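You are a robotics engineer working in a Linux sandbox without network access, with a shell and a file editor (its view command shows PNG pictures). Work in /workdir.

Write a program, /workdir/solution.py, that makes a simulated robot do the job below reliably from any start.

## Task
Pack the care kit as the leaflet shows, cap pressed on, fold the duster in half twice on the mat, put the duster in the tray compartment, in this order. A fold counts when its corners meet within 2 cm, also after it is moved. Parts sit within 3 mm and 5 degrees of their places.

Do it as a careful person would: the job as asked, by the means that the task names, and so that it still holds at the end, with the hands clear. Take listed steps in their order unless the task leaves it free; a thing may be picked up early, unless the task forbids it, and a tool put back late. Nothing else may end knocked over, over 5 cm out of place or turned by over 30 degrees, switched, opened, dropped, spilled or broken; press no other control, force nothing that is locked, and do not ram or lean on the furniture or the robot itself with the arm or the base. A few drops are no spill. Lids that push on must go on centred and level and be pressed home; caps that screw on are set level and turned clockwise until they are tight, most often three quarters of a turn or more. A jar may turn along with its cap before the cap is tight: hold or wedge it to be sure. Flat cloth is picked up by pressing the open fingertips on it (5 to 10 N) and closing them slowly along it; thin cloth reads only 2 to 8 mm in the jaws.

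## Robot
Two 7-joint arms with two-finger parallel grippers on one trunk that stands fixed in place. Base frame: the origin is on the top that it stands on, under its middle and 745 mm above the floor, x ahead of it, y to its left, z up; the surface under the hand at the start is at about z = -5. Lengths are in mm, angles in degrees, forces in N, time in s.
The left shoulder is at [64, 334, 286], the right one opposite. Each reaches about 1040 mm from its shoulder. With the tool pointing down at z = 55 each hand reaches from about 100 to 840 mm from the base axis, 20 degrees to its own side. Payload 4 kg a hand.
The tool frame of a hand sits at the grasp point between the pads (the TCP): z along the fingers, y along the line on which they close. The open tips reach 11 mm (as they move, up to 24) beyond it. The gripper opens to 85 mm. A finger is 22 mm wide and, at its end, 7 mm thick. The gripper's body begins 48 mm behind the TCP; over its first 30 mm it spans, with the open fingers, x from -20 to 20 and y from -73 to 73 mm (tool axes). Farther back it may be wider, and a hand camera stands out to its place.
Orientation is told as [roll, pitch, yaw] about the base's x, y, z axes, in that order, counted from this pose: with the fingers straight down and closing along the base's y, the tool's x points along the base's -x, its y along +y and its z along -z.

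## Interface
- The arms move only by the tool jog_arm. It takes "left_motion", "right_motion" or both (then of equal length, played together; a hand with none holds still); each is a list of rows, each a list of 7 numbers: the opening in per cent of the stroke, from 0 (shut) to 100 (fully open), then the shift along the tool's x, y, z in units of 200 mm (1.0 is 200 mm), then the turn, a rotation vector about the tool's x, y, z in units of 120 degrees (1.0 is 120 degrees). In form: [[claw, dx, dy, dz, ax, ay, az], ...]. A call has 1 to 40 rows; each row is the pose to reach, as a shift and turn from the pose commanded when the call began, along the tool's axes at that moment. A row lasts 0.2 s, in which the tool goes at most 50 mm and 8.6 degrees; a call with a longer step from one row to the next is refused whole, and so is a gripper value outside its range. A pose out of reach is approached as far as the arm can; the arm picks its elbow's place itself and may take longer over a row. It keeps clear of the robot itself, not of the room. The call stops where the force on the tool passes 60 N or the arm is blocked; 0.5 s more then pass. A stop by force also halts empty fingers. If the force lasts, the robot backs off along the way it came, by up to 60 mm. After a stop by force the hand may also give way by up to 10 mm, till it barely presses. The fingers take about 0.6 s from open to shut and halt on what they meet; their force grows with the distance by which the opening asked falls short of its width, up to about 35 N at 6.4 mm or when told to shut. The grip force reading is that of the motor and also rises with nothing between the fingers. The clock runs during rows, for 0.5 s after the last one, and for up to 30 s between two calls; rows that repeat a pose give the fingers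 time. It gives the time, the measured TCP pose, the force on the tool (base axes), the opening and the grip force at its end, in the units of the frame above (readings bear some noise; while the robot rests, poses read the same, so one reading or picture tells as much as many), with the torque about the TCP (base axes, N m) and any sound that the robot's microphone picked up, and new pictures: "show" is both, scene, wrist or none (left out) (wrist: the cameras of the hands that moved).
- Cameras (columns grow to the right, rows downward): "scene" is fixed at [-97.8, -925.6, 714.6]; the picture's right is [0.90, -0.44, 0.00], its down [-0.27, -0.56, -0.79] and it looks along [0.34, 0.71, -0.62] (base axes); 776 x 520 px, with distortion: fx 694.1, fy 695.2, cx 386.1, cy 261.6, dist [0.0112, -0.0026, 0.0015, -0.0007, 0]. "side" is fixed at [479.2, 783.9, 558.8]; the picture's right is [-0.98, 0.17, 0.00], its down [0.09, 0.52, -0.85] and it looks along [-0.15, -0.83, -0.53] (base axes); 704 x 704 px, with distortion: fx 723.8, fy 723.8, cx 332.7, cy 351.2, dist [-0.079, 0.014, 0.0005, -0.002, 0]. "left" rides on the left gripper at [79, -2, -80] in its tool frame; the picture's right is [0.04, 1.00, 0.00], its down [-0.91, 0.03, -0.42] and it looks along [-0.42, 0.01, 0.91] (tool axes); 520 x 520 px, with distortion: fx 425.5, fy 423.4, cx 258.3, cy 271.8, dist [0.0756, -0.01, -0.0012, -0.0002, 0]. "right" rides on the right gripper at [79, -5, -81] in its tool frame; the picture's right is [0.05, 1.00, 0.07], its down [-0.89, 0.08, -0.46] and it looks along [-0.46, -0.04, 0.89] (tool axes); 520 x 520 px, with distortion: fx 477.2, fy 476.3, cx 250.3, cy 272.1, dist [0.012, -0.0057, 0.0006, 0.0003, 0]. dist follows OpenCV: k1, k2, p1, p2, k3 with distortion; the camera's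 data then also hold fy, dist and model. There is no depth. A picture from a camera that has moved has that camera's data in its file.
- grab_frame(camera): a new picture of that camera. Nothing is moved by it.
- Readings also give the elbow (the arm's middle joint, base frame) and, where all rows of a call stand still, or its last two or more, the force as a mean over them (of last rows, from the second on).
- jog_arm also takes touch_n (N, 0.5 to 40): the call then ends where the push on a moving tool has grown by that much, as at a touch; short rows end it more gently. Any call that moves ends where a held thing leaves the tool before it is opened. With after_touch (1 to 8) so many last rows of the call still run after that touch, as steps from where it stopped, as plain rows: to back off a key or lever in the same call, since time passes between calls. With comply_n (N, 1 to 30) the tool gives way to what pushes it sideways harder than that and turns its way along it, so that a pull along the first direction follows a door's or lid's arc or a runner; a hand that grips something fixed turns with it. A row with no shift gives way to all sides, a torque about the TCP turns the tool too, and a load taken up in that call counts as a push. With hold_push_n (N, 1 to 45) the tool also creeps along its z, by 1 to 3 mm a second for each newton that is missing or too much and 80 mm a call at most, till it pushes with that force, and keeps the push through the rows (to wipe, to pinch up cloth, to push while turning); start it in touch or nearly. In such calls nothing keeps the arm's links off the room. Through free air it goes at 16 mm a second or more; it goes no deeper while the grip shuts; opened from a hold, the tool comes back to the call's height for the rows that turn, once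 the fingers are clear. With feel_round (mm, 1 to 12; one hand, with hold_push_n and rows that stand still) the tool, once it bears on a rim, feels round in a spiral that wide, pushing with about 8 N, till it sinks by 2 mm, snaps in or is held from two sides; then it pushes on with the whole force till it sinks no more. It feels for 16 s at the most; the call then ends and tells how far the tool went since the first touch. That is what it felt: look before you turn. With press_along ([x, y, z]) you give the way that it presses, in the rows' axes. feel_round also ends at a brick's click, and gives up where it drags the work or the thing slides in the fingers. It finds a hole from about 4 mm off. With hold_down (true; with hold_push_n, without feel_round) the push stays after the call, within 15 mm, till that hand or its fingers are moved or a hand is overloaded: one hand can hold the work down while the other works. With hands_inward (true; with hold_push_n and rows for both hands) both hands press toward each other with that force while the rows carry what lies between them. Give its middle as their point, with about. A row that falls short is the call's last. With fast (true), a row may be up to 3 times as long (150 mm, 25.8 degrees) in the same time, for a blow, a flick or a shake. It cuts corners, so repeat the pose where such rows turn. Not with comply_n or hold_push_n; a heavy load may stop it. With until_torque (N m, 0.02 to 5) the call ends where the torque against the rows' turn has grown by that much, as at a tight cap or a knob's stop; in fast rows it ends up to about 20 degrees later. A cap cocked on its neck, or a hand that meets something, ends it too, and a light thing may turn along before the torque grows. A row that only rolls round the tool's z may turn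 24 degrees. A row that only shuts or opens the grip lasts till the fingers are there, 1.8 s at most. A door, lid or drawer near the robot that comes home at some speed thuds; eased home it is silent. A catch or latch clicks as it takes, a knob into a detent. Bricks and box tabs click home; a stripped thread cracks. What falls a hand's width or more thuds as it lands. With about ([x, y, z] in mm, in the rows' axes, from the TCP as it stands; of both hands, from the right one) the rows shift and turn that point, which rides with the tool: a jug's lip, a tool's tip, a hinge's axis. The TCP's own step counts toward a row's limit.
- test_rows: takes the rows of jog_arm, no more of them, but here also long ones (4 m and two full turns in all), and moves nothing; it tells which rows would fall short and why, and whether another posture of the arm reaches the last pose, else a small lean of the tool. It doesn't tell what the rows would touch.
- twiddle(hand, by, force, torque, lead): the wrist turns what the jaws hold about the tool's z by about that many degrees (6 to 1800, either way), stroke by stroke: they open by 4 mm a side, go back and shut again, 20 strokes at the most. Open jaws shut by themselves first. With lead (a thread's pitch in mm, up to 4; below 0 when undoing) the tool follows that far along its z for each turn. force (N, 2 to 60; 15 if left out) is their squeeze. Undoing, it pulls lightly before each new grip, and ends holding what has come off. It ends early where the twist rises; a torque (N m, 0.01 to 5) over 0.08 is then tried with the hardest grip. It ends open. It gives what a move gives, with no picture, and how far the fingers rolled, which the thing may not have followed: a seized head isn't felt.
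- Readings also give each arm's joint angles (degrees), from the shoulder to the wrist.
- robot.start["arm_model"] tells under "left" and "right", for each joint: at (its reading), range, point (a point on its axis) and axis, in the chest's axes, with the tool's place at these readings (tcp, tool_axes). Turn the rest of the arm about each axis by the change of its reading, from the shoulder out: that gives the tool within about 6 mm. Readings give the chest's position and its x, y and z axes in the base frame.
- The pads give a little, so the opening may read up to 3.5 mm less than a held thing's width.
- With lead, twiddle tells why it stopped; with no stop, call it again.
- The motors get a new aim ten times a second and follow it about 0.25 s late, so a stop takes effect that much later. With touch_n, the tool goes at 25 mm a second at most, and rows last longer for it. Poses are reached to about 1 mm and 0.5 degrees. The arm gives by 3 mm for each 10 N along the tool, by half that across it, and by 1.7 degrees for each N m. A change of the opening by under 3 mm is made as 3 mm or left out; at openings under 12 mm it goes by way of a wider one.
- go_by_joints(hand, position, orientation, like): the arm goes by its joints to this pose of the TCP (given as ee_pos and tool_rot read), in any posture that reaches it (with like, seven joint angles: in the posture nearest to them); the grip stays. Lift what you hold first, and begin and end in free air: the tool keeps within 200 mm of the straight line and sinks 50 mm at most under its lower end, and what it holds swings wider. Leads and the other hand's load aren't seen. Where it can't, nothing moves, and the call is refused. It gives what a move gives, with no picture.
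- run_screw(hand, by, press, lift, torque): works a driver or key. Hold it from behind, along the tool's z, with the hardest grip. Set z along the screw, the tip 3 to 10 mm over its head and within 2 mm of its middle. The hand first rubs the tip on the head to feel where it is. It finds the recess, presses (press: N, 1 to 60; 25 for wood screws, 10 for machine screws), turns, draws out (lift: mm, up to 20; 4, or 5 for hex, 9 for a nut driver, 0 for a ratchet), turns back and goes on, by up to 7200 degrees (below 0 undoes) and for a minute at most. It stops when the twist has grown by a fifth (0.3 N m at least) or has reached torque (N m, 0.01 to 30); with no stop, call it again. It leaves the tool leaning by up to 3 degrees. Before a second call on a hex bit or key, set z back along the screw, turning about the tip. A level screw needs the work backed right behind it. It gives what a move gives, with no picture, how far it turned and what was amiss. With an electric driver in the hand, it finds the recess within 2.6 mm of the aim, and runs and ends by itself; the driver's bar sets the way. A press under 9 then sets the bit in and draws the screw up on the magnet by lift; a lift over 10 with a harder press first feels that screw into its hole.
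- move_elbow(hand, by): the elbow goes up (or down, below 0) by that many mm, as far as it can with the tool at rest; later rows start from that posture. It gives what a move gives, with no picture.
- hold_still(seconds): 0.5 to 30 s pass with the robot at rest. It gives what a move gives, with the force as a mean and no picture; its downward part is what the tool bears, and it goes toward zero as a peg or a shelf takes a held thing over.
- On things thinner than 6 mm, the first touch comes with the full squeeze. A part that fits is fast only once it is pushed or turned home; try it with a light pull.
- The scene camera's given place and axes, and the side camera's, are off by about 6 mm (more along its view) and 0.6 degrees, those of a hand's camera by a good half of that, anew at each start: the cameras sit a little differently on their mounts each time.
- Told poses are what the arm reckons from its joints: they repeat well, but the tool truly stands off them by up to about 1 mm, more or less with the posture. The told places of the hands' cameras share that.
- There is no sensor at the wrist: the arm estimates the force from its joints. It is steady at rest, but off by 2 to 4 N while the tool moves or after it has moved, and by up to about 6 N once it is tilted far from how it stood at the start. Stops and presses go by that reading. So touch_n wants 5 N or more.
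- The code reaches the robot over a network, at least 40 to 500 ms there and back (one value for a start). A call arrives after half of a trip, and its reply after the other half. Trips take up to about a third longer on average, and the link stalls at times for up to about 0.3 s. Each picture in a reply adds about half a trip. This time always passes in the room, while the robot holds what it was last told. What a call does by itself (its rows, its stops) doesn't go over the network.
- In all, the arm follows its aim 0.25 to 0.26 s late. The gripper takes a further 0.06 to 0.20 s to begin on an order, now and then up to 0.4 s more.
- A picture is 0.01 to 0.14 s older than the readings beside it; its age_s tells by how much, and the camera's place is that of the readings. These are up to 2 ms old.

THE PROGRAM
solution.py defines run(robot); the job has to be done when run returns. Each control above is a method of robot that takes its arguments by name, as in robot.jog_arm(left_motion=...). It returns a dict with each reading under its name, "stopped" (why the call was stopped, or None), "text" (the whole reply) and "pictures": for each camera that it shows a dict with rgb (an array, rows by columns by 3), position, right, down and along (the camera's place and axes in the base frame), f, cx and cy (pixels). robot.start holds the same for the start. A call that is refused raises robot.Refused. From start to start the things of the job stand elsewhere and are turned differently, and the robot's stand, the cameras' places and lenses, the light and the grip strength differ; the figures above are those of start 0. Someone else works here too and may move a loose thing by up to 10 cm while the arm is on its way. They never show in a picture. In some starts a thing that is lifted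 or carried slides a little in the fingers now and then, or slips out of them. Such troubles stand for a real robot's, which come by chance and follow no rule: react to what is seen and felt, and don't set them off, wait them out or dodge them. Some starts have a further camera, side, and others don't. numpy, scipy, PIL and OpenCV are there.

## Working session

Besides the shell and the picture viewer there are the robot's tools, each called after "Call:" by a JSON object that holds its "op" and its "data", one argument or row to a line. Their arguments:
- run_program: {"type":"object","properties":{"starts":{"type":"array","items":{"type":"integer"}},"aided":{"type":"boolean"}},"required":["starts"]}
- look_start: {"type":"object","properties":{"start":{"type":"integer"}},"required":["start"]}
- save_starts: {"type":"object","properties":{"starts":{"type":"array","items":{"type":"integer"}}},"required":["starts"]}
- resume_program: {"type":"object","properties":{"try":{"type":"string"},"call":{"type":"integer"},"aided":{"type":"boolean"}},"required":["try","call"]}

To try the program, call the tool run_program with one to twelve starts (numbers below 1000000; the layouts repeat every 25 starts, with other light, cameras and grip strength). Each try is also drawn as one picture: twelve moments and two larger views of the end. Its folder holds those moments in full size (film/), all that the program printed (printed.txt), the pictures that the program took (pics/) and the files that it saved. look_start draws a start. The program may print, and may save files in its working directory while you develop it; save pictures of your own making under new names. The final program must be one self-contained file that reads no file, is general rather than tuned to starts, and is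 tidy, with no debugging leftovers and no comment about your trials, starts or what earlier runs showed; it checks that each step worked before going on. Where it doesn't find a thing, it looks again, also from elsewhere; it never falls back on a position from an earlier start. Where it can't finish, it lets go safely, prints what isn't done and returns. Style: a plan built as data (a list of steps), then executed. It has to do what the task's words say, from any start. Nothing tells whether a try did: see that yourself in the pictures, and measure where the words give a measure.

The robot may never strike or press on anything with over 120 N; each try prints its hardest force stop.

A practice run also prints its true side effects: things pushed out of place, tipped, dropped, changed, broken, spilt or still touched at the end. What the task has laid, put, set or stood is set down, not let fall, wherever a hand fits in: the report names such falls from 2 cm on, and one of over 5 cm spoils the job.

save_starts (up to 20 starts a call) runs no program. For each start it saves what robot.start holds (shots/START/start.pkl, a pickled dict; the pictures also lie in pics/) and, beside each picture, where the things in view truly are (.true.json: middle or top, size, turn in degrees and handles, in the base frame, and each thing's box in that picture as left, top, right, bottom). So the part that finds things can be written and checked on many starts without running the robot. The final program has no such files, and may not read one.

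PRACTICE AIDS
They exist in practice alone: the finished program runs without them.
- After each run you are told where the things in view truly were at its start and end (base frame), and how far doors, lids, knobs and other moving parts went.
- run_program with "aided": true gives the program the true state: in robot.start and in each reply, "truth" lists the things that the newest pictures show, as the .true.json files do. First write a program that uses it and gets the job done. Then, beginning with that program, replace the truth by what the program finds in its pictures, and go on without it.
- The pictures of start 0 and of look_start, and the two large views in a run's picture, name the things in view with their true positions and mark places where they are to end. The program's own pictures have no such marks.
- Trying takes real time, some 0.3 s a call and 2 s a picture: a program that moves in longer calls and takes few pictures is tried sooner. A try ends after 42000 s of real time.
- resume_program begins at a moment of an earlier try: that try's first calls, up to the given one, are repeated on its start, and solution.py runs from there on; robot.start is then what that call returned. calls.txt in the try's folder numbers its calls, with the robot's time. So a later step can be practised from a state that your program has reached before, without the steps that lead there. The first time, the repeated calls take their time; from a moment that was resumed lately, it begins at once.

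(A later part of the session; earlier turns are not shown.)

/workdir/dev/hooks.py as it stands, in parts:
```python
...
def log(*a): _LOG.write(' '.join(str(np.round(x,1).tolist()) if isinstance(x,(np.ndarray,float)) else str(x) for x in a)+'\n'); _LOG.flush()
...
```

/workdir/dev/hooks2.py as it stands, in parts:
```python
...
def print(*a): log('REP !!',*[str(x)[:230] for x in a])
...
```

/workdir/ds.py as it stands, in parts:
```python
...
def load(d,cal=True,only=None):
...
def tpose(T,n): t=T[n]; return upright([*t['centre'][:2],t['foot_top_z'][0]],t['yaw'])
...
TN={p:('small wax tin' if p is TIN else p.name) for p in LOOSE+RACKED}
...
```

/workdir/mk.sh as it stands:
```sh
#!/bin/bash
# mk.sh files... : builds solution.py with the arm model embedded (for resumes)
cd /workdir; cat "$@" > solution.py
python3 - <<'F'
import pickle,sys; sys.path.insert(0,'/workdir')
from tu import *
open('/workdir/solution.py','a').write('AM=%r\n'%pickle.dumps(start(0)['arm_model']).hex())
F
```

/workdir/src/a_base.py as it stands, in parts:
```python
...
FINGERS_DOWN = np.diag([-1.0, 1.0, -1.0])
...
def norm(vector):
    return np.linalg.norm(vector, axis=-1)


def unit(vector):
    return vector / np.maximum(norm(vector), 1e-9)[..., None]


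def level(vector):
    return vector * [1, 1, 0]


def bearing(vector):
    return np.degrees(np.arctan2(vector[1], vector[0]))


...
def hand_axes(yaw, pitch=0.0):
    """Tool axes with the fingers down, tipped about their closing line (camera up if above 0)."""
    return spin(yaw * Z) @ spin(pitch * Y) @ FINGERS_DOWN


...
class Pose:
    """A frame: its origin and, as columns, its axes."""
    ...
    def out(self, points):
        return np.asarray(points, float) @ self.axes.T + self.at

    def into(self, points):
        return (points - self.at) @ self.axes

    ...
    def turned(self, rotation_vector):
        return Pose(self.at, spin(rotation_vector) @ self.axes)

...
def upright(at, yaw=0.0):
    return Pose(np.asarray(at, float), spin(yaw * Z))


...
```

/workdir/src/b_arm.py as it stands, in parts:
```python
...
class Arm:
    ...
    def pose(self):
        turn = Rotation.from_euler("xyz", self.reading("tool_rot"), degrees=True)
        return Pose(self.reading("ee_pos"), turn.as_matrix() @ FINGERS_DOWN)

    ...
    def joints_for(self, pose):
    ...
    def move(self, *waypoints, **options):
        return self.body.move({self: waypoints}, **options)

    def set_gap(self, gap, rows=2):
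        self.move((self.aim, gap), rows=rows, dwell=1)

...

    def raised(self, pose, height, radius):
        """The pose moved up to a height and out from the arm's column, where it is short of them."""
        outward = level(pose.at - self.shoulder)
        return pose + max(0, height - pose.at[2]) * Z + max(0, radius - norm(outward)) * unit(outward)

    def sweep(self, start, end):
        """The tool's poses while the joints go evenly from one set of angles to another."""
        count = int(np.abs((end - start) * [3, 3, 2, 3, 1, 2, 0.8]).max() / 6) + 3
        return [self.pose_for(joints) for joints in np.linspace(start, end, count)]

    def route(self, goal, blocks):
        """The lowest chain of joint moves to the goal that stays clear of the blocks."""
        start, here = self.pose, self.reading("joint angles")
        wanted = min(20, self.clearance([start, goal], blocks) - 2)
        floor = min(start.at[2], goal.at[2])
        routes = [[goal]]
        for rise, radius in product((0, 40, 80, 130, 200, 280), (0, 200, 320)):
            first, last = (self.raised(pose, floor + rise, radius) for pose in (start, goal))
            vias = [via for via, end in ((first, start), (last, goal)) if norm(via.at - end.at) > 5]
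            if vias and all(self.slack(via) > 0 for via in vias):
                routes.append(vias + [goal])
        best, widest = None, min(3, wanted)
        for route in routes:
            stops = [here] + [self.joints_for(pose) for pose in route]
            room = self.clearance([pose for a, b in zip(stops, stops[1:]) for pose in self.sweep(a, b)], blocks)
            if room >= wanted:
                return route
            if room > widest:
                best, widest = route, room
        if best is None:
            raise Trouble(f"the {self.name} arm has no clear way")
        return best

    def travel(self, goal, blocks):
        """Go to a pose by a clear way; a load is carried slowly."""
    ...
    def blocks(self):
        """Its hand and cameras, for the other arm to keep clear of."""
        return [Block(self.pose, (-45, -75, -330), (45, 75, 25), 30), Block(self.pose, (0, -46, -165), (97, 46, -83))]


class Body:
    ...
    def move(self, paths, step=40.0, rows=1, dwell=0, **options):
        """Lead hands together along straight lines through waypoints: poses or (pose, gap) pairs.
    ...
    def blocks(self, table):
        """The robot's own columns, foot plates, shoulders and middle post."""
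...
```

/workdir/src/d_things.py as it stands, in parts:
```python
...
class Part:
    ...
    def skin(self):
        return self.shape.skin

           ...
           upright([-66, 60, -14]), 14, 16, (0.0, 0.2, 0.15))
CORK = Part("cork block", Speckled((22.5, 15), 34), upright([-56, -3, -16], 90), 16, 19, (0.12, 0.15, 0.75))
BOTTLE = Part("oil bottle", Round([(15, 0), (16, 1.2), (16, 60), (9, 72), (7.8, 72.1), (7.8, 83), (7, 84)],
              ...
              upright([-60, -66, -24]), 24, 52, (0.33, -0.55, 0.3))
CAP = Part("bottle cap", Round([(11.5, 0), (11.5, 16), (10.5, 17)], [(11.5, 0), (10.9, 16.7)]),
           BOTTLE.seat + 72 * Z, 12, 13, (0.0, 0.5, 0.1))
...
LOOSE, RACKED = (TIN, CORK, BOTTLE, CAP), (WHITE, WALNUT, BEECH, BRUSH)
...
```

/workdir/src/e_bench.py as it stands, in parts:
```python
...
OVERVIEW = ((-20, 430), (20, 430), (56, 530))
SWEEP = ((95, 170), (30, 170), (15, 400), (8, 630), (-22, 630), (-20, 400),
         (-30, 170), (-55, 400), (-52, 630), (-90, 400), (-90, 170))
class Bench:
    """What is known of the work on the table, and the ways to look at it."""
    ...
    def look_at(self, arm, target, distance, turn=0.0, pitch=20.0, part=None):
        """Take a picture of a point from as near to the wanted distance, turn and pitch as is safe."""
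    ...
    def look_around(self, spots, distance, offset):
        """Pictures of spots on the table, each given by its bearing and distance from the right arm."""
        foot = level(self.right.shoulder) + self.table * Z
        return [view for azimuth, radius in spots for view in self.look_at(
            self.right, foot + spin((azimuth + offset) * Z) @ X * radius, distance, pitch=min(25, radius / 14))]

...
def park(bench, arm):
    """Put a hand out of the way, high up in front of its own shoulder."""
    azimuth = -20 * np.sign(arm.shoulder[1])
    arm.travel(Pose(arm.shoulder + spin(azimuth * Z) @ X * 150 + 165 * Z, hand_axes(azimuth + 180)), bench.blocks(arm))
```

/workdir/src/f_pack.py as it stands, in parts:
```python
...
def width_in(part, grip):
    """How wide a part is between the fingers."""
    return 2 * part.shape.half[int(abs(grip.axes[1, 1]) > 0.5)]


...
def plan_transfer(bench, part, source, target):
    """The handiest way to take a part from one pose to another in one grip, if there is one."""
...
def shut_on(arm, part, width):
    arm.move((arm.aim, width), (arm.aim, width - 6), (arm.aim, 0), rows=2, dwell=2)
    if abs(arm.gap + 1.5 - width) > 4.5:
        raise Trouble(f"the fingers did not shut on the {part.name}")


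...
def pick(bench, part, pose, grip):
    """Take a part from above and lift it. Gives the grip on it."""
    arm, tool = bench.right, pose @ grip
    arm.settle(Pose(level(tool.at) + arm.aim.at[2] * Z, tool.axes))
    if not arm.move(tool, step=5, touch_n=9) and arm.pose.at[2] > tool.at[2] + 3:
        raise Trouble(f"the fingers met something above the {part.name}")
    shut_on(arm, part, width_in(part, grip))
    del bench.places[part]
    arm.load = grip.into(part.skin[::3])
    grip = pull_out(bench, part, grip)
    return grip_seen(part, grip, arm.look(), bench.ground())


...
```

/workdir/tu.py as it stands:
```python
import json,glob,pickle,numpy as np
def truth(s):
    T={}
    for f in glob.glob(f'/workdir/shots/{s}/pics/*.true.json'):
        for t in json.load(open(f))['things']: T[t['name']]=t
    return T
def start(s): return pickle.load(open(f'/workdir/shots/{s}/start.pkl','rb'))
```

```bash
cd /workdir && cat lg.sh; for d in runs/033_*; do echo $d; grep -E -A8 "CRASH" $d/log.txt; grep -E "^(REP|TR)" $d/log.txt | grep -v read_rack | cut -c1-200; done
```

```text
#!/bin/bash
# lg.sh N pattern
cd /workdir; n=$(ls runs | tail -1 | cut -d_ -f1); for d in $(ls -dv runs/${n}_*); do echo $d; grep -E "$1" $d/log.txt | sed 's/aim.* F / /; s/q \[[^]]*\]//; s/\.0\b//g'| cut -c1-${2:-150}; done
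runs/033_start21
REP STEP find the tray, the mat and the leaflet #2
REP STEP find the parts of the kit #24
TR judge ['find_parts', 'sightings'] wax tin [0.86, 0.05, 0.04] [-0.0, 1.4, 0.5] tilt 0 0 (0.8s)
TR judge ['find_parts', 'confirm'] wax tin [0.87, 0.75] [0.2, 1.2, 0.6] tilt 1 0 (0.2s)
TR judge ['find_parts', 'sightings'] cork block [0.97, 0.09, 0.1] [-0.7, 1.8, 0.5] tilt 0 0 (0.7s)
TR judge ['find_parts', 'confirm'] cork block [0.96, 0.96] [-0.5, 1.1, 0.3] tilt 180 0 (0.2s)
TR judge ['find_parts', 'sightings'] oil bottle [0.71, 0.02, -0.01] [-0.3, 1.9, 0.5] tilt 0 0 (0.8s)
TR judge ['find_parts', 'confirm'] oil bottle [0.69, 0.41] [-0.1, 1.6, 0.5] tilt 0 0 (0.2s)
TR judge ['find_parts', 'sightings'] bottle cap [0.75, 0.03, -0.06] [-0.3, 1.8, 1.0] tilt 0 0 (0.6s)
TR judge ['find_parts', 'confirm'] bottle cap [0.75, 0.82] [-0.1, 0.9, 1.2] tilt 2 0 (0.1s)
REP STEP pack the wax tin #88
TR plan_transfer wax tin 0.5 pitch 0 (0.1s)
TR judge ['pack', 'approach'] wax tin [0.86] [0.3, 1.0, 0.6] tilt 1 0 (0.1s)
TR grip_seen wax tin [0.0, -0.2, -0.8] [0.1, 0.3, -0.0] 94.0 [0.2, 0.9, 0.6] tilt 1 0 (0.1s)
TR grip_seen wax tin [0.1, 0.1, 0.5] [-0.1, 0.0, 0.0] 89.0 [-1.0, 0.8, 0.7] tilt 0 1 (0.2s)
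TR grip_seen wax tin [-0.4, -0.2, -0.0] [-0.0, 0.1, -0.0] 87.0 [-1.1, 0.5, 0.7] tilt 0 1 (0.2s)
TR judge ['pack', 'proud_by'] wax tin [0.91, 0.91, 0.41] [-0.5, 0.4, 0.6] tilt 1 0 (0.3s)
TR proud_by wax tin 0.5 0.0 (0.4s)
REP STEP pack the cork block #123
TR plan_transfer cork block 49.8 pitch -15 (0.3s)
TR judge ['pack', 'approach'] cork block [0.95] [-0.5, 0.7, -0.2] tilt 1 0 (0.0s)
TR grip_seen cork block [0.4, 0.3, -0.6] [-0.3, 0.6, 0.3] 98.0 [-0.4, 0.0, -0.0] tilt 0 0 (0.1s)
TR grip_seen cork block [1.0, -0.3, -2.5] [-0.1, -1.8, 0.2] 94.0 [-1.0, 1.2, -0.5] tilt 2 1 (0.2s)
TR grip_seen cork block [0.4, 0.0, -0.4] [0.1, -0.0, 0.1] 97.0 [-0.9, 1.4, 0.0] tilt 0 1 (0.2s)
TR judge ['pack', 'proud_by'] cork block [0.92, 0.73, 0.64] [0.1, 1.2, 0.5] tilt 2 0 (0.3s)
TR proud_by cork block -1.8 -2.0 (0.4s)
REP STEP pack the oil bottle #175
TR plan_transfer oil bottle 0.9 pitch 0 (0.2s)
TR judge ['pack', 'approach'] oil bottle [0.61] [0.1, 1.8, 0.7] tilt 1 0 (0.1s)
TR grip_seen oil bottle [1.8, -0.4, -2.0] [-0.1, -0.0, -0.0] 58.0 [-2.3, 0.9, -1.0] tilt 1 0 (0.2s)
TR grip_seen oil bottle [-0.9, 1.0, 0.9] [0.7, 0.6, 0.0] 57.0 [-2.2, 1.6, -0.9] tilt 1 1 (0.2s)
TR grip_seen oil bottle [0.6, -0.1, -0.6] [-0.1, 0.3, -0.0] 58.0 [-2.4, 1.5, -1.6] tilt 0 2 (0.2s)
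TR judge ['pack', 'proud_by'] oil bottle [0.67, 0.67, 0.5] [0.1, 0.9, 0.1] tilt 1 0 (0.5s)
TR proud_by oil bottle -0.2 0.0 (0.6s)
REP STEP pack the bottle cap #210
TR plan_transfer bottle cap 0.8 pitch 0 (0.2s)
TR judge ['pack', 'approach'] bottle cap [0.83] [-0.2, 0.9, 1.1] tilt 2 0 (0.1s)
TR grip_seen bottle cap [0.1, 0.2, -1.0] [0.9, 1.0, -0.0] 74.0 [-0.2, 1.5, 0.0] tilt 3 0 (0.1s)
TR grip_seen bottle cap [0.8, -0.2, -0.4] [0.0, 0.3, -0.0] 63.0 [-1.6, 0.5, -0.8] tilt 1 2 (0.1s)
TR grip_seen bottle cap [-0.7, -0.0, 0.1] [-0.0, 0.2, -0.0] 63.0 [-1.5, 1.6, -0.3] tilt 0 3 (0.1s)
TR judge ['pack', 'proud_by'] bottle cap [0.82, 0.81, 0.26] [-0.9, 1.5, 0.0] tilt 2 0 (0.1s)
TR proud_by bottle cap 0.3 0.0 (0.3s)
REP STEP pack the white wax stick #249
TR plan_transfer white wax stick 1.6 pitch 0 (0.2s)
TR judge ['pack', 'approach'] white wax stick [0.87] [0.8, 1.9, 1.9] tilt 0 0 (0.0s)
TR grip_seen white wax stick [1.3, -0.3, -1.8] [-0.1, -0.5, -0.0] 74.0 [-0.0, 1.6, -0.4] tilt 0 0 (0.1s)
TR grip_seen white wax stick [0.3, 0.1, -0.8] [0.0, 0.1, 0.0] 86.0 [-1.3, 1.4, -1.0] tilt 0 0 (0.1s)
TR grip_seen white wax stick [-0.7, 0.2, 0.0] [0.0, 0.1, 0.0] 82.0 [-0.9, 0.9, -0.7] tilt 0 1 (0.1s)
TR judge ['pack', 'proud_by'] white wax stick [0.73, 0.72, 0.41] [0.1, 0.9, 0.3] tilt 0 0 (0.2s)
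TR proud_by white wax stick 0.1 0.0 (0.4s)
REP STEP pack the walnut wax stick #284
TR plan_transfer walnut wax stick 1.1 pitch 0 (0.1s)
TR judge ['pack', 'approach'] walnut wax stick [0.81] [-0.8, 1.2, 0.4] tilt 1 0 (0.0s)
TR grip_seen walnut wax stick [-0.7, 0.1, -0.5] [0.3, 1.4, -0.0] 97.0 [-1.4, 1.3, -0.3] tilt 0 0 (0.1s)
TR grip_seen walnut wax stick [-0.0, -0.1, -0.1] [-0.3, 0.2, 0.0] 89.0 [-1.9, 0.4, -0.5] tilt 1 0 (0.1s)
TR grip_seen walnut wax stick [-0.6, -0.0, 0.0] [-0.0, 0.1, 0.0] 87.0 [-1.3, 0.7, -1.3] tilt 0 1 (0.1s)
TR judge ['pack', 'proud_by'] walnut wax stick [0.84, 0.84, 0.53] [-0.4, 1.3, 0.2] tilt 1 0 (0.3s)
TR proud_by walnut wax stick 0.1 0.0 (0.4s)
REP STEP pack the beech wax stick #325
TR plan_transfer beech wax stick 0.1 pitch 0 (0.2s)
TR judge ['pack', 'approach'] beech wax stick [0.86] [0.7, 1.6, 1.3] tilt 1 0 (0.1s)
TR grip_seen beech wax stick [1.7, -0.2, -2.5] [-0.0, -0.2, -0.0] 86.0 [-0.9, 1.4, -0.7] tilt 0 0 (0.1s)
TR grip_seen beech wax stick [0.3, 0.1, -0.1] [0.0, 0.1, 0.0] 86.0 [-2.1, 0.7, -1.6] tilt 0 0 (0.1s)
TR grip_seen beech wax stick [-4.7, -0.1, 2.3] [-0.1, 2.1, 0.0] 92.0 [1.5, 0.8, 0.6] tilt 2 0 (0.1s)
TR judge ['pack', 'proud_by'] beech wax stick [0.71, 0.7, 0.51] [0.3, 0.8, 0.5] tilt 0 0 (0.3s)
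TR proud_by beech wax stick 0.3 0.0 (0.4s)
REP STEP pack the wax brush #397
TR plan_transfer wax brush 0.5 pitch 0 (0.1s)
TR judge ['pack', 'approach'] wax brush [0.67] [-0.9, 1.6, -0.0] tilt 0 0 (0.1s)
TR grip_seen wax brush [-0.4, 0.1, -3.0] [0.0, 0.2, -0.0] 84.0 [-0.8, 1.6, 0.4] tilt 1 0 (0.1s)
TR grip_seen wax brush [0.5, -0.2, -0.6] [-0.0, 0.4, 0.0] 84.0 [-1.3, 0.2, -0.7] tilt 0 0 (0.1s)
TR grip_seen wax brush [0.2, -0.4, -1.0] [-0.1, 0.5, -0.0] 83.0 [-2.4, 0.4, -1.6] tilt 1 1 (0.1s)
TR judge ['pack', 'proud_by'] wax brush [0.64, 0.64, 0.63] [-0.1, 0.8, 1.0] tilt 0 0 (0.4s)
TR proud_by wax brush 0.7 0.0 (0.6s)
REP END
runs/033_start24
REP STEP find the tray, the mat and the leaflet #2
REP STEP find the parts of the kit #24
TR judge ['find_parts', 'sightings'] wax tin [0.75, 0.13, 0.08] [0.5, -0.1, -0.2] tilt 0 0 (0.8s)
TR judge ['find_parts', 'confirm'] wax tin [0.72, 0.6] [0.4, -0.2, 0.1] tilt 1 0 (0.2s)
TR judge ['find_parts', 'sightings'] cork block [0.94, 0.25, 0.22] [0.4, -0.1, -0.2] tilt 0 0 (0.7s)
TR judge ['find_parts', 'confirm'] cork block [0.93, 0.93] [-0.1, -0.3, -0.1] tilt 0 0 (0.1s)
TR judge ['find_parts', 'sightings'] oil bottle [0.61, 0.05, -0.07] [0.2, 0.1, -0.2] tilt 0 0 (0.9s)
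TR judge ['find_parts', 'confirm'] oil bottle [0.73, 0.37] [0.3, -0.2, -0.3] tilt 0 0 (0.2s)
TR judge ['find_parts', 'sightings'] bottle cap [0.81, 0.26, 0.11] [0.2, -1.0, 0.3] tilt 0 0 (0.4s)
TR judge ['find_parts', 'confirm'] bottle cap [0.87, 0.85] [0.3, -0.4, 0.5] tilt 3 0 (0.1s)
REP STEP pack the wax tin #87
TR plan_transfer wax tin 0.5 pitch 0 (0.2s)
TR judge ['pack', 'approach'] wax tin [0.73] [0.3, -0.1, 0.2] tilt 1 0 (0.1s)
TR grip_seen wax tin [1.0, 0.1, -0.7] [-0.2, -0.1, -0.0] 93.0 [-0.6, -0.9, 0.4] tilt 0 0 (0.1s)
TR grip_seen wax tin [0.1, 0.2, -0.3] [-0.2, 0.0, 0.0] 88.0 [0.5, -0.8, -0.0] tilt 1 1 (0.1s)
TR grip_seen wax tin [-0.1, 0.2, -0.1] [0.1, 0.1, 0.0] 90.0 [0.5, -0.9, -0.1] tilt 0 1 (0.1s)
TR judge ['pack', 'proud_by'] wax tin [0.84, 0.83, 0.31] [0.5, -0.3, 0.2] tilt 1 0 (0.3s)
TR proud_by wax tin 0.5 0.0 (0.5s)
REP STEP pack the cork block #129
TR plan_transfer cork block 4.3 pitch 0 (0.1s)
TR judge ['pack', 'approach'] cork block [0.97] [-0.3, -0.2, -0.9] tilt 0 0 (0.0s)
TR grip_seen cork block [0.2, 0.3, 0.1] [-0.1, -0.0, 0.1] 96.0 [-0.8, -0.4, -0.2] tilt 1 0 (0.1s)
TR grip_seen cork block [0.5, 0.2, -3.0] [0.1, -0.2, 0.1] 98.0 [0.8, -1.3, -0.9] tilt 0 1 (0.2s)
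TR grip_seen cork block [-0.5, 0.0, 0.0] [-0.1, -0.0, 0.1] 95.0 [0.9, -1.5, -0.5] tilt 0 1 (0.2s)
TR judge ['pack', 'proud_by'] cork block [0.97, 0.74, 0.73] [-0.1, -0.4, -0.2] tilt 0 0 (0.3s)
TR proud_by cork block -1.9 -2.0 (0.5s)
REP STEP pack the oil bottle #170
TR plan_transfer oil bottle 2.3 pitch 0 (0.2s)
TR judge ['pack', 'approach'] oil bottle [0.72] [0.5, -0.4, 0.6] tilt 0 0 (0.1s)
TR grip_seen oil bottle [0.8, 0.8, -1.6] [-0.2, 0.4, 0.0] 65.0 [0.1, -1.5, -1.0] tilt 0 0 (0.2s)
TR grip_seen oil bottle [0.7, -0.2, 0.4] [0.0, -0.1, -0.0] 65.0 [-0.3, -1.8, -0.6] tilt 0 1 (0.2s)
TR grip_seen oil bottle [-4.6, 0.9, 0.4] [0.7, 2.8, 0.0] 71.0 [2.3, 0.8, 0.5] tilt 3 1 (0.2s)
TR judge ['pack', 'proud_by'] oil bottle [0.75, 0.75, 0.74] [0.5, -1.3, 0.0] tilt 1 0 (0.4s)
TR proud_by oil bottle 0.4 0.0 (0.6s)
REP STEP pack the bottle cap #240
TR plan_transfer bottle cap 21.5 pitch -30 (0.5s)
REP !! pack the bottle cap: the right arm has no clear way
TR plan_transfer bottle cap 21.5 pitch -30 (0.5s)
REP !! pack the bottle cap: the right arm has no clear way
TR plan_transfer bottle cap 21.5 pitch -30 (0.5s)
REP !! pack the bottle cap: the right arm has no clear way
TR plan_transfer bottle cap 21.5 pitch -30 (0.5s)
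REP !! pack the bottle cap: the right arm has no clear way
TR plan_transfer bottle cap 21.5 pitch -30 (0.5s)
REP !! pack the bottle cap: the right arm has no clear way
TR plan_transfer bottle cap 21.5 pitch -30 (0.5s)
REP !! pack the bottle cap: the right arm has no clear way
TR plan_transfer bottle cap 21.5 pitch -30 (0.5s)
REP !! pack the bottle cap: the right arm has no clear way
TR plan_transfer bottle cap 21.5 pitch -30 (0.4s)
REP !! pack the bottle cap: the right arm has no clear way
REP !! Not done: pack the bottle cap; pack the white wax stick; pack the walnut wax stick; pack the beech wax stick; pack the wax brush
REP END
```

```bash
cd /workdir && python3 - <<'F'
s=open('src/b_arm.py').read()
a=s.index('    def raised'); b=s.index('    def sweep')
s=s[:a]+'''    def raised(self, pose, height, radius, straight):
        """The pose moved up to a height and out from the arm's column, where it is short of them."""
        outward = level(pose.at - self.shoulder)
        return Pose(pose.at + max(0, height - pose.at[2]) * Z + max(0, radius - norm(outward)) * unit(outward),
                    hand_axes(bearing(pose.axes[:, 1]) - 90) if straight else pose.axes)

'''+s[b:]
s=s.replace('''        for rise, radius in product((0, 40, 80, 130, 200, 280), (0, 200, 320)):
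            first, last = (self.raised(pose, floor + rise, radius) for pose in (start, goal))''','''        for straight, rise, radius in product((False, True), (0, 40, 80, 130, 200, 280), (0, 180, 320)):
            first, last = (self.raised(pose, floor + rise, radius, straight) for pose in (start, goal))''')
open('src/b_arm.py','w').write(s)
s=open('src/d_things.py').read()
s=s.replace("upright([-56, -3, -16], 90), 16, 19","upright([-56, -3, -18], 90), 18, 18")
s=s.replace("[(11.5, 0), (10.9, 16.7)]","[(8.3, 0), (11.5, 0), (10.9, 16.7)]")
open('src/d_things.py','w').write(s)
s=open('src/f_pack.py').read()
s=s.replace('''    shut_on(arm, part, width_in(part, grip))
''','''    off_aim = tool.into(arm.pose.at) * [1, 0, 1]
    shut_on(arm, part, width_in(part, grip))
    grip = grip @ upright(off_aim)
''')
open('src/f_pack.py','w').write(s)
F
cat > fake.py <<'F'
exec(open('/workdir/ds.py').read())
from tu import start
import copy
class FR:
    class Refused(Exception): pass
    def __init__(s,n): s.start=start(n); s.r={k:v for k,v in s.start.items() if k!='pictures'}; s.r.update(stopped=None,text=''); s.log=[]; s.b=None
    def grab_frame(s,camera): return s.start
    def setp(s,h,p):
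        a=getattr(s.b,h); s.r[h+'_ee_pos']=p.at; s.r[h+'_tool_rot']=Rotation.from_matrix(p.axes@FINGERS_DOWN).as_euler('xyz',degrees=True); s.r[h+'_joint angles']=a.joints_for(p); s.log.append((h,p))
    def go_by_joints(s,hand,position,orientation,like):
        s.setp(hand,Pose(np.array(position),Rotation.from_euler('xyz',orientation,degrees=True).as_matrix()@FINGERS_DOWN)); return s.r
    def jog_arm(s,**k):
        for h in('left','right'):
            if h+'_motion' in k: a=getattr(s.b,h); s.setp(h,a.aim); s.r[h+'_finger_gap']=a.aim_gap
        return s.r
def tbench(n):
    r=FR(n); b=r.b=Bench(r); T=truth(n); z=T['mat']['top'][2]-3; c=T['tray compartment']
    b.tray=upright([*c['top'][:2],z+30],c['yaw']+90)@upright(-70*X); b.mat=upright(T['mat']['top'],T['mat']['yaw']+90)
    b.leaflet=tpose(T,'leaflet').turned(90*Z)@upright(-95*X) if 'leaflet' in T else b.mat@upright([197,-200,-3])
    S=[tpose(T,TN[p]) for p in RACKED]; b.rack=upright(level(np.mean([s.at for s in S],0))+(z+18)*Z,S[0].yaw+90)
    b.places={p:tpose(T,TN[p]) for p in TN}; b.searching=False; b.T=T
    return b
F
cat > /tmp/a.py <<'F'
exec(open('/workdir/fake.py').read())
for n in map(int,sys.argv[1:]):
    b=tbench(n); R=b.right; t0=time.time(); park(b,b.left); o=[len(b.look_around(OVERVIEW,600,0)),len(b.look_around(SWEEP,440,0))]
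    for p in TN:
        try:
            k=sum(len(b.look_at(R,b.places[p].out(p.middle),250,t,-5,p)) for t in(-55,55))
            b.look_at(R,b.tray.out(-90*X),220,50,-15)
            t=plan_transfer(b,p,b.places[p],b.tray@p.seat); R.set_gap(width_in(p,t.grip)+14)
            R.travel(t.source@t.grip+(p.overlap+30)*Z,b.blocks(R)); del b.places[p]; R.load=t.grip.into(p.skin[::3]); R.set_gap(width_in(p,t.grip)); R.move(t.source@t.grip+45*Z)
            R.travel(t.target@t.grip+(p.depth+30)*Z,b.blocks(R)); b.packed.append(p); R.load=R.load[:0]; R.move(t.target@t.grip+(p.overlap+30)*Z); R.set_gap(85)
            j=sum(len(b.look_at(R,(b.tray@p.seat).out(2*p.middle),220,t,-15,p)) for t in(-50,50))
            o.append('%s%d/%d'%('' if k+j==4 else 'v%d%d:'%(k,j),np.degrees(np.arctan2(t.grip.axes[2,0],-t.grip.axes[2,2])).round(),t.cost))
        except Exception as e: o.append(p.name+repr(e))
    print(n,*o,round(time.time()-t0),flush=True)
F
export OMP_NUM_THREADS=1; python3 /tmp/a.py $(seq 0 12) > /tmp/o1 & python3 /tmp/a.py $(seq 13 24) > /tmp/o2; wait; cat /tmp/o1 /tmp/o2
```

```text
0 3 11 -30/18 -20/21 0/2 0/0 -10/6 -5/4 -5/3 -5/3 7
1 3 11 0/4 cork blockAttributeError("'NoneType' object has no attribute 'grip'") 0/0 -40/25 -10/6 -5/3 0/0 -20/12 8
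2 3 11 0/3 0/6 -30/22 -10/9 -5/4 -15/13 0/0 -5/5 8
3 3 11 -15/11 0/4 -5/5 -30/18 -10/6 -5/3 -10/6 0/0 7
4 3 11 0/0 -35/26 -5/5 0/7 -15/10 -10/9 -5/5 0/0 7
5 3 11 0/3 -5/26 0/1 -30/24 -5/3 -10/6 0/0 0/1 8
6 3 11 -10/6 0/17 -5/5 0/0 -15/10 -15/18 -20/12 -20/14 8
7 3 11 -10/6 -30/48 -10/10 0/2 -15/9 -10/6 -10/8 -5/3 8
8 3 11 0/0 -40/95 0/1 0/0 -5/5 -10/11 0/0 -5/3 8
9 3 11 0/3 -5/16 -30/20 -25/16 -5/3 -10/6 0/0 0/0 6
10 3 11 -25/15 -20/22 -35/23 0/4 -10/6 -5/3 -10/7 -20/13 10
11 3 11 -30/18 0/10 0/3 0/0 -15/9 -10/8 -5/5 0/1 7
12 3 11 0/0 0/3 0/0 5/3 0/1 0/1 0/0 0/0 5
13 3 11 0/0 0/6 -5/4 0/0 -15/9 -15/9 0/1 -25/15 8
14 3 11 -20/14 -30/39 -10/10 -10/6 -20/15 -25/28 -30/18 -30/20 12
15 3 11 -15/14 -25/50 -5/5 -40/25 -15/11 -10/10 -15/9 0/0 9
16 3 11 -10/6 0/21 -5/7 -25/15 -15/13 -20/12 -20/12 -20/14 9
17 3 11 0/2 -20/18 0/1 -5/6 -10/6 -5/3 -10/7 0/0 7
18 3 11 0/3 -30/25 -5/5 -5/3 -15/11 -20/12 0/0 -30/18 8
19 3 11 0/2 0/4 -20/13 -45/39 -5/3 -5/3 0/0 -10/7 6
20 3 11 -5/3 0/6 0/2 0/0 -10/7 -5/3 0/0 0/0 6
21 3 11 0/0 -15/42 0/0 0/0 0/1 0/1 0/0 0/0 5
22 3 11 -10/7 -25/21 0/5 0/0 -15/9 -10/11 -10/6 -5/3 8
23 3 11 -5/6 0/5 -25/17 -35/22 -15/9 -25/54 -10/6 -20/12 9
24 3 11 0/0 0/4 0/2 -35/21 -10/8 -15/23 -5/3 -15/9 14
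```

```bash
cd /workdir && ./mk.sh src/[a-z]_*.py dev/hooks.py dev/hooks2.py
```

```text
(no output)
```

Call:
{"op": "run_program", "data": {
  "starts": [1,8,18,19,24,14,15,10],
  "aided": true
}}

```text
start 1: the program ran to its end; ended at 1023 s after 457 calls; force stops 0; side effects: none; picture: runs/034_start1/film.png
truly, at the start (base frame, mm): small wax tin middle [361.0, -411.0, 13.0], turned 154.0 degrees; cork block middle [204.0, -286.0, 16.0], turned -180.0 degrees; oil bottle middle [379.0, -287.0, 41.0], turned -136.0 degrees; wax brush middle [241.0, -361.0, 48.0], turned -92.0 degrees; beech wax stick middle [391.0, -367.0, 33.0], turned -92.0 degrees; walnut wax stick middle [341.0, -365.0, 33.0], turned -92.0 degrees; white wax stick middle [291.0, -363.0, 33.0], turned -92.0 degrees; bottle cap middle [134.0, -371.0, 8.0], turned -102.0 degrees; duster middle [373.0, 199.0, 3.0], its own corners [[229.0, 327.0, 3.0], [240.0, 57.0, 3.0], [518.0, 69.0, 3.0], [506.0, 340.0, 3.0]], 99% lying open; mat top [386.0, 184.0, 2.0], turned -92.0 degrees; tray compartment top [447.0, -146.0, 5.0], turned -93.0 degrees; leaflet middle [667.0, -22.0, 132.0], turned -92.0 degrees; wooden tray middle [377.0, -143.0, 14.0], turned -93.0 degrees
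truly, at the end (base frame, mm): small wax tin middle [315.0, -79.0, 29.0], turned -71.0 degrees; cork block middle [322.0, -142.0, 28.0], turned -93.0 degrees; oil bottle middle [314.0, -205.0, 47.0], turned -101.0 degrees; wax brush middle [241.0, -361.0, 48.0], turned -92.0 degrees; beech wax stick middle [391.0, -367.0, 33.0], turned -92.0 degrees; walnut wax stick middle [341.0, -365.0, 33.0], turned -92.0 degrees; white wax stick middle [291.0, -363.0, 33.0], turned -92.0 degrees; bottle cap middle [261.0, -323.0, 11.0], turned -142.0 degrees; duster middle [373.0, 199.0, 3.0], its own corners [[229.0, 327.0, 3.0], [240.0, 57.0, 3.0], [518.0, 69.0, 3.0], [506.0, 340.0, 3.0]], 99% lying open; mat top [386.0, 184.0, 2.0], turned -92.0 degrees; tray compartment top [447.0, -147.0, 5.0], turned -93.0 degrees; wooden tray middle [377.0, -143.0, 14.0], turned -93.0 degrees

start 8: the program ran to its end; ended at 969 s after 473 calls; force stops 0; side effects: none; picture: runs/034_start8/film.png
truly, at the start (base frame, mm): small wax tin middle [415.0, -442.0, 8.0], turned 125.0 degrees; cork block middle [124.0, -414.0, 11.0], turned -153.0 degrees; oil bottle middle [373.0, -249.0, 36.0], turned -129.0 degrees; wax brush middle [315.0, -349.0, 43.0], turned -86.0 degrees; beech wax stick middle [364.0, -346.0, 28.0], turned -86.0 degrees; walnut wax stick middle [265.0, -352.0, 28.0], turned -86.0 degrees; white wax stick middle [414.0, -342.0, 28.0], turned -86.0 degrees; bottle cap middle [658.0, -276.0, 3.0], turned -31.0 degrees; duster middle [357.0, 227.0, -2.0], its own corners [[186.0, 318.0, -2.0], [261.0, 58.0, -2.0], [528.0, 135.0, -2.0], [453.0, 395.0, -2.0]], 99% lying open; mat top [352.0, 205.0, -3.0], turned -86.0 degrees; tray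 compartment top [445.0, -99.0, 0.0], turned -85.0 degrees; wooden tray middle [375.0, -105.0, 9.0], turned -85.0 degrees; leaflet middle [659.0, 20.0, 127.0], turned -86.0 degrees
truly, at the end (base frame, mm): small wax tin middle [306.0, -50.0, 24.0], turned -170.0 degrees; cork block middle [321.0, -111.0, 23.0], turned -85.0 degrees; oil bottle middle [322.0, -174.0, 42.0], turned -92.0 degrees; wax brush middle [241.0, -46.0, 45.0], turned -21.0 degrees; beech wax stick middle [245.0, -92.0, 30.0], turned -25.0 degrees; walnut wax stick middle [248.0, -137.0, 30.0], turned -39.0 degrees; white wax stick middle [252.0, -183.0, 30.0], turned -45.0 degrees; bottle cap middle [322.0, -174.0, 81.0], turned -11.0 degrees; duster middle [357.0, 227.0, -2.0], its own corners [[186.0, 318.0, -2.0], [261.0, 58.0, -2.0], [528.0, 135.0, -2.0], [453.0, 395.0, -2.0]], 99% lying open; mat top [352.0, 205.0, -3.0], turned -86.0 degrees; tray compartment top [446.0, -99.0, 0.0], turned -85.0 degrees; wooden tray middle [376.0, -104.0, 9.0], turned -85.0 degrees; leaflet middle [659.0, 20.0, 127.0], turned -86.0 degrees

start 18: the program ran to its end; ended at 1160 s after 741 calls; force stops 0; side effects: none; picture: runs/034_start18/film.png
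truly, at the start (base frame, mm): small wax tin middle [519.0, -257.0, 7.0], turned -101.0 degrees; cork block middle [213.0, -293.0, 10.0], turned 66.0 degrees; oil bottle middle [359.0, -273.0, 35.0], turned 131.0 degrees; wax brush middle [185.0, -344.0, 42.0], turned -88.0 degrees; beech wax stick middle [335.0, -340.0, 27.0], turned -88.0 degrees; walnut wax stick middle [235.0, -343.0, 27.0], turned -88.0 degrees; white wax stick middle [285.0, -341.0, 27.0], turned -88.0 degrees; bottle cap middle [392.0, -395.0, 2.0], turned 71.0 degrees; duster middle [309.0, 195.0, -3.0], its own corners [[151.0, 307.0, -3.0], [192.0, 40.0, -3.0], [466.0, 82.0, -3.0], [425.0, 350.0, -3.0]], 99% lying open; mat top [294.0, 209.0, -4.0], turned -88.0 degrees; tray compartment top [376.0, -118.0, -1.0], turned -95.0 degrees; leaflet middle [594.0, 13.0, 126.0], turned -88.0 degrees; wooden tray middle [306.0, -113.0, 8.0], turned -95.0 degrees
truly, at the end (base frame, mm): small wax tin middle [246.0, -47.0, 23.0], turned 14.0 degrees; cork block middle [251.0, -110.0, 22.0], turned 85.0 degrees; oil bottle middle [242.0, -173.0, 41.0], turned 169.0 degrees; wax brush middle [182.0, -33.0, 44.0], turned -12.0 degrees; beech wax stick middle [178.0, -78.0, 29.0], turned -49.0 degrees; walnut wax stick middle [175.0, -124.0, 29.0], turned -7.0 degrees; white wax stick middle [171.0, -170.0, 29.0], turned -54.0 degrees; bottle cap middle [242.0, -173.0, 80.0], turned 123.0 degrees; duster middle [309.0, 195.0, -3.0], its own corners [[151.0, 307.0, -3.0], [192.0, 40.0, -3.0], [466.0, 82.0, -3.0], [425.0, 350.0, -3.0]], 99% lying open; tray compartment top [376.0, -118.0, -1.0], turned -95.0 degrees; wooden tray middle [306.0, -112.0, 8.0], turned -95.0 degrees

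start 19: the program ran to its end; ended at 918 s after 514 calls; force stops 0; side effects: none; picture: runs/034_start19/film.png
truly, at the start (base frame, mm): small wax tin middle [415.0, -424.0, 5.0], turned 115.0 degrees; cork block middle [595.0, -327.0, 8.0], turned -140.0 degrees; oil bottle middle [173.0, -186.0, 33.0], turned -149.0 degrees; wax brush middle [275.0, -368.0, 40.0], turned -87.0 degrees; beech wax stick middle [425.0, -359.0, 25.0], turned -87.0 degrees; walnut wax stick middle [325.0, -365.0, 25.0], turned -87.0 degrees; white wax stick middle [375.0, -362.0, 25.0], turned -87.0 degrees; bottle cap middle [131.0, -292.0, 0.0], turned 50.0 degrees; duster middle [356.0, 205.0, -4.0], its own corners [[196.0, 313.0, -5.0], [244.0, 47.0, -5.0], [517.0, 96.0, -5.0], [469.0, 363.0, -5.0]], 99% lying open; mat top [366.0, 188.0, -6.0], turned -87.0 degrees; tray compartment top [460.0, -106.0, -3.0], turned -86.0 degrees; leaflet middle [669.0, -18.0, 124.0], turned -87.0 degrees; wooden tray middle [390.0, -112.0, 6.0], turned -86.0 degrees
truly, at the end (base frame, mm): small wax tin middle [415.0, -424.0, 5.0], turned 115.0 degrees; cork block middle [595.0, -327.0, 8.0], turned -140.0 degrees; oil bottle middle [173.0, -186.0, 33.0], turned -149.0 degrees; wax brush middle [275.0, -368.0, 40.0], turned -87.0 degrees; beech wax stick middle [425.0, -359.0, 25.0], turned -87.0 degrees; walnut wax stick middle [325.0, -365.0, 25.0], turned -87.0 degrees; white wax stick middle [375.0, -362.0, 25.0], turned -87.0 degrees; bottle cap middle [131.0, -292.0, 0.0], turned 50.0 degrees; duster middle [356.0, 205.0, -4.0], its own corners [[196.0, 313.0, -5.0], [244.0, 47.0, -5.0], [517.0, 96.0, -5.0], [469.0, 363.0, -5.0]], 99% lying open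; mat top [366.0, 188.0, -6.0], turned -87.0 degrees; tray compartment top [460.0, -106.0, -3.0], turned -86.0 degrees; leaflet middle [669.0, -18.0, 124.0], turned -87.0 degrees; wooden tray middle [390.0, -112.0, 6.0], turned -86.0 degrees

start 24: the program ran to its end; ended at 1546 s after 987 calls; force stops 0; side effects: none; picture: runs/034_start24/film.png
truly, at the start (base frame, mm): small wax tin middle [454.0, -326.0, 6.0], turned -38.0 degrees; cork block middle [390.0, -493.0, 9.0], turned -175.0 degrees; oil bottle middle [381.0, -287.0, 34.0], turned 4.0 degrees; wax brush middle [269.0, -361.0, 41.0], turned -93.0 degrees; beech wax stick middle [319.0, -363.0, 26.0], turned -93.0 degrees; walnut wax stick middle [219.0, -358.0, 26.0], turned -93.0 degrees; white wax stick middle [369.0, -366.0, 26.0], turned -93.0 degrees; bottle cap middle [3.0, -241.0, 0.0], turned 21.0 degrees; duster middle [369.0, 156.0, -4.0], its own corners [[217.0, 274.0, -5.0], [245.0, 6.0, -5.0], [522.0, 35.0, -5.0], [493.0, 305.0, -5.0]], 99% lying open; mat top [371.0, 185.0, -5.0], turned -93.0 degrees; tray compartment top [433.0, -139.0, -2.0], turned -91.0 degrees; leaflet middle [655.0, -35.0, 124.0], turned -93.0 degrees; wooden tray middle [363.0, -137.0, 7.0], turned -91.0 degrees
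truly, at the end (base frame, mm): small wax tin middle [298.0, -75.0, 22.0], turned 9.0 degrees; cork block middle [306.0, -140.0, 21.0], turned -91.0 degrees; oil bottle middle [302.0, -201.0, 40.0], turned 46.0 degrees; wax brush middle [269.0, -361.0, 41.0], turned -93.0 degrees; beech wax stick middle [417.0, -256.0, -1.0], turned 66.0 degrees; walnut wax stick middle [232.0, -158.0, 28.0], turned -29.0 degrees; white wax stick middle [232.0, -203.0, 28.0], turned -52.0 degrees; bottle cap middle [302.0, -201.0, 78.0], turned -78.0 degrees; duster middle [369.0, 156.0, -4.0], its own corners [[217.0, 274.0, -5.0], [245.0, 6.0, -5.0], [522.0, 35.0, -5.0], [493.0, 305.0, -5.0]], 99% lying open; mat top [371.0, 185.0, -5.0], turned -93.0 degrees; tray compartment top [433.0, -139.0, -2.0], turned -91.0 degrees; wooden tray middle [363.0, -137.0, 7.0], turned -91.0 degrees; leaflet middle [655.0, -35.0, 124.0], turned -93.0 degrees

start 14: the program ran to its end; ended at 761 s after 437 calls; force stops 0; side effects: none; picture: runs/034_start14/film.png
truly, at the start (base frame, mm): small wax tin middle [377.0, -545.0, 9.0], turned 91.0 degrees; cork block middle [79.0, -551.0, 12.0], turned 15.0 degrees; oil bottle middle [3.0, -605.0, 37.0], turned 145.0 degrees; wax brush middle [262.0, -620.0, 44.0], turned -94.0 degrees; beech wax stick middle [163.0, -614.0, 29.0], turned -94.0 degrees; walnut wax stick middle [212.0, -617.0, 29.0], turned -94.0 degrees; white wax stick middle [312.0, -623.0, 29.0], turned -94.0 degrees; bottle cap middle [387.0, -707.0, 3.0], turned 7.0 degrees; duster middle [315.0, -97.0, -1.0], its own corners [[176.0, 37.0, -2.0], [176.0, -233.0, -2.0], [454.0, -233.0, -2.0], [454.0, 39.0, -2.0]], 99% lying open; mat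 top [321.0, -73.0, -2.0], turned -94.0 degrees; tray compartment top [377.0, -400.0, 1.0], turned -96.0 degrees; leaflet middle [602.0, -296.0, 127.0], turned -94.0 degrees
truly, at the end (base frame, mm): small wax tin middle [249.0, -330.0, 25.0], turned 156.0 degrees; cork block middle [253.0, -393.0, 24.0], turned 84.0 degrees; oil bottle middle [243.0, -456.0, 43.0], turned -174.0 degrees; wax brush middle [186.0, -314.0, 46.0], turned -35.0 degrees; beech wax stick middle [182.0, -360.0, 31.0], turned -34.0 degrees; walnut wax stick middle [177.0, -406.0, 31.0], turned 39.0 degrees; white wax stick middle [173.0, -451.0, 31.0], turned -75.0 degrees; bottle cap middle [243.0, -456.0, 81.0], turned 18.0 degrees; duster middle [315.0, -97.0, -1.0], its own corners [[176.0, 37.0, -2.0], [176.0, -233.0, -2.0], [454.0, -233.0, -2.0], [454.0, 39.0, -2.0]], 99% lying open; mat top [321.0, -73.0, -2.0], turned -94.0 degrees; tray compartment top [378.0, -402.0, 1.0], turned -96.0 degrees; wooden tray middle [309.0, -395.0, 10.0], turned -96.0 degrees; leaflet middle [602.0, -296.0, 127.0], turned -94.0 degrees

start 15: the program ran to its end; ended at 805 s after 464 calls; force stops 0; side effects: none; picture: runs/034_start15/film.png
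truly, at the start (base frame, mm): small wax tin middle [273.0, -333.0, 6.0], turned -3.0 degrees; cork block middle [442.0, -377.0, 9.0], turned 138.0 degrees; oil bottle middle [611.0, -395.0, 34.0], turned 23.0 degrees; wax brush middle [394.0, -405.0, 41.0], turned -87.0 degrees; beech wax stick middle [244.0, -413.0, 26.0], turned -87.0 degrees; walnut wax stick middle [344.0, -408.0, 26.0], turned -87.0 degrees; white wax stick middle [294.0, -411.0, 26.0], turned -87.0 degrees; bottle cap middle [86.0, -409.0, 0.0], turned -18.0 degrees; duster middle [336.0, 127.0, -4.0], its own corners [[183.0, 245.0, -5.0], [212.0, -23.0, -5.0], [488.0, 6.0, -5.0], [460.0, 276.0, -5.0]], 100% lying open; mat top [337.0, 143.0, -5.0], turned -87.0 degrees; tray compartment top [426.0, -170.0, -2.0], turned -87.0 degrees; wooden tray middle [356.0, -174.0, 7.0], turned -87.0 degrees; leaflet middle [641.0, -42.0, 124.0], turned -87.0 degrees
truly, at the end (base frame, mm): small wax tin middle [287.0, -117.0, 22.0], turned 68.0 degrees; cork block middle [301.0, -180.0, 21.0], turned -87.0 degrees; oil bottle middle [300.0, -243.0, 40.0], turned 79.0 degrees; wax brush middle [223.0, -111.0, 43.0], turned -18.0 degrees; beech wax stick middle [225.0, -157.0, 28.0], turned -17.0 degrees; walnut wax stick middle [228.0, -203.0, 28.0], turned -34.0 degrees; white wax stick middle [229.0, -249.0, 28.0], turned -47.0 degrees; bottle cap middle [300.0, -243.0, 78.0], turned 93.0 degrees; duster middle [336.0, 127.0, -4.0], its own corners [[183.0, 245.0, -5.0], [212.0, -23.0, -5.0], [488.0, 6.0, -5.0], [460.0, 276.0, -5.0]], 100% lying open; mat top [337.0, 143.0, -5.0], turned -87.0 degrees; tray compartment top [426.0, -171.0, -2.0], turned -87.0 degrees; wooden tray middle [356.0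, -175.0, 7.0], turned -87.0 degrees; leaflet middle [641.0, -42.0, 124.0], turned -87.0 degrees

start 10: the program ran to its end; ended at 2249 s after 1396 calls; force stops 0; side effects: none; picture: runs/034_start10/film.png
truly, at the start (base frame, mm): small wax tin middle [209.0, -405.0, 10.0], turned 169.0 degrees; cork block middle [277.0, -437.0, 13.0], turned -106.0 degrees; oil bottle middle [94.0, -238.0, 38.0], turned -163.0 degrees; wax brush middle [226.0, -324.0, 45.0], turned -92.0 degrees; beech wax stick middle [276.0, -326.0, 30.0], turned -92.0 degrees; walnut wax stick middle [375.0, -329.0, 30.0], turned -92.0 degrees; white wax stick middle [325.0, -327.0, 30.0], turned -92.0 degrees; bottle cap middle [571.0, -228.0, 5.0], turned 144.0 degrees; duster middle [355.0, 252.0, 1.0], its own corners [[203.0, 372.0, 0.0], [230.0, 103.0, 0.0], [506.0, 130.0, 0.0], [479.0, 400.0, 0.0]], 98% lying open; mat top [369.0, 222.0, -1.0], turned -92.0 degrees; tray compartment top [423.0, -126.0, 2.0], turned -95.0 degrees; wooden tray middle [353.0, -120.0, 11.0], turned -95.0 degrees; leaflet middle [655.0, 26.0, 129.0], turned -92.0 degrees
truly, at the end (base frame, mm): small wax tin middle [294.0, -49.0, 26.0], turned -107.0 degrees; cork block middle [297.0, -114.0, 25.0], turned 84.0 degrees; oil bottle middle [285.0, -177.0, 44.0], turned -178.0 degrees; wax brush middle [231.0, -34.0, 47.0], turned -11.0 degrees; beech wax stick middle [226.0, -79.0, 32.0], turned -37.0 degrees; walnut wax stick middle [221.0, -125.0, 32.0], turned -22.0 degrees; white wax stick middle [216.0, -171.0, 32.0], turned -56.0 degrees; bottle cap middle [285.0, -177.0, 83.0], turned 78.0 degrees; duster middle [355.0, 252.0, 1.0], its own corners [[203.0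, 372.0, 0.0], [230.0, 103.0, 0.0], [506.0, 130.0, 0.0], [479.0, 400.0, 0.0]], 98% lying open; mat top [369.0, 222.0, -1.0], turned -92.0 degrees; tray compartment top [422.0, -126.0, 2.0], turned -97.0 degrees; wooden tray middle [353.0, -117.0, 11.0], turned -97.0 degrees
```

```bash
cd /workdir; ./lg.sh "^REP (!!|CRASH)" 200
```

```text
runs/034_start1
REP !! pack the wax tin: the right arm was stopped: stopped in row 1 (right hand): the held thing left the tool; the commanded pose is now the measured one
REP !! pack the cork block: the cork block had to be turned first
REP !! pack the bottle cap: the right arm was stopped: stopped in row 29 (right hand): the held thing left the tool; the commanded pose is now the measured one
REP !! pack the bottle cap: the fingers met something above the bottle cap
REP !! pack the bottle cap: the bottle cap is not where it was
REP !! pack the bottle cap: the bottle cap is not where it was
REP !! pack the bottle cap: the fingers met something above the bottle cap
REP !! pack the bottle cap: the fingers met something above the bottle cap
REP !! pack the bottle cap: the fingers met something above the bottle cap
REP !! pack the bottle cap: the fingers met something above the bottle cap
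REP !! Not done: pack the bottle cap; pack the white wax stick; pack the walnut wax stick; pack the beech wax stick; pack the wax brush
runs/034_start8
REP !! pack the cork block: the cork block had to be turned first
runs/034_start10
REP !! pack the walnut wax stick: the walnut wax stick did not go into its seat
REP !! pack the wax brush: the wax brush does not go home
REP !! pack the wax brush: the wax brush does not go home
REP !! pack the wax brush: the wax brush does not go home
REP !! pack the wax brush: the wax brush does not go home
REP !! pack the wax brush: the wax brush does not go home
REP !! pack the wax brush: the wax brush does not go home
REP !! pack the wax brush: the wax brush does not go home
REP !! pack the wax brush: the wax brush does not go home
REP !! Not done: pack the wax brush
runs/034_start14
REP !! pack the walnut wax stick: the right arm was stopped: stopped in row 4 (right hand): the held thing left the tool; the commanded pose is now the measured one
runs/034_start15
REP !! pack the wax tin: the right arm was stopped: stopped in row 4 (right hand): the held thing left the tool; the commanded pose is now the measured one
runs/034_start18
REP !! pack the walnut wax stick: the walnut wax stick did not go into its seat
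REP !! pack the walnut wax stick: the walnut wax stick did not go into its seat
REP !! pack the beech wax stick: the right arm was stopped: stopped in row 4 (right hand): the held thing left the tool; the commanded pose is now the measured one
REP !! pack the wax brush: the right arm was stopped: stopped in row 2 (right hand): the held thing left the tool; the commanded pose is now the measured one
runs/034_start19
REP !! find the parts of the kit: the wax brush was not found
REP !! find the parts of the kit: the wax brush was not found
REP !! find the parts of the kit: the wax brush was not found
REP !! Not done: find the parts of the kit; pack the wax tin; pack the cork block; pack the oil bottle; pack the bottle cap; pack the white wax stick; pack the walnut wax stick; pack the beech wax sti
runs/034_start24
REP !! pack the bottle cap: the bottle cap did not go into its seat
REP !! pack the bottle cap: the bottle cap did not go into its seat
REP !! pack the bottle cap: the bottle cap did not go into its seat
REP !! pack the bottle cap: the bottle cap did not go into its seat
REP !! pack the beech wax stick: the right arm was stopped: stopped in row 1 (right hand): the held thing left the tool; the commanded pose is now the measured one
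REP !! pack the beech wax stick: the beech wax stick lies where it can't be gripped
REP !! pack the beech wax stick: the beech wax stick lies where it can't be gripped
REP !! pack the beech wax stick: the beech wax stick lies where it can't be gripped
REP !! pack the beech wax stick: the beech wax stick lies where it can't be gripped
REP !! pack the beech wax stick: the beech wax stick lies where it can't be gripped
REP !! pack the beech wax stick: the beech wax stick lies where it can't be gripped
REP !! pack the beech wax stick: the beech wax stick lies where it can't be gripped
REP !! Not done: pack the beech wax stick; pack the wax brush
```

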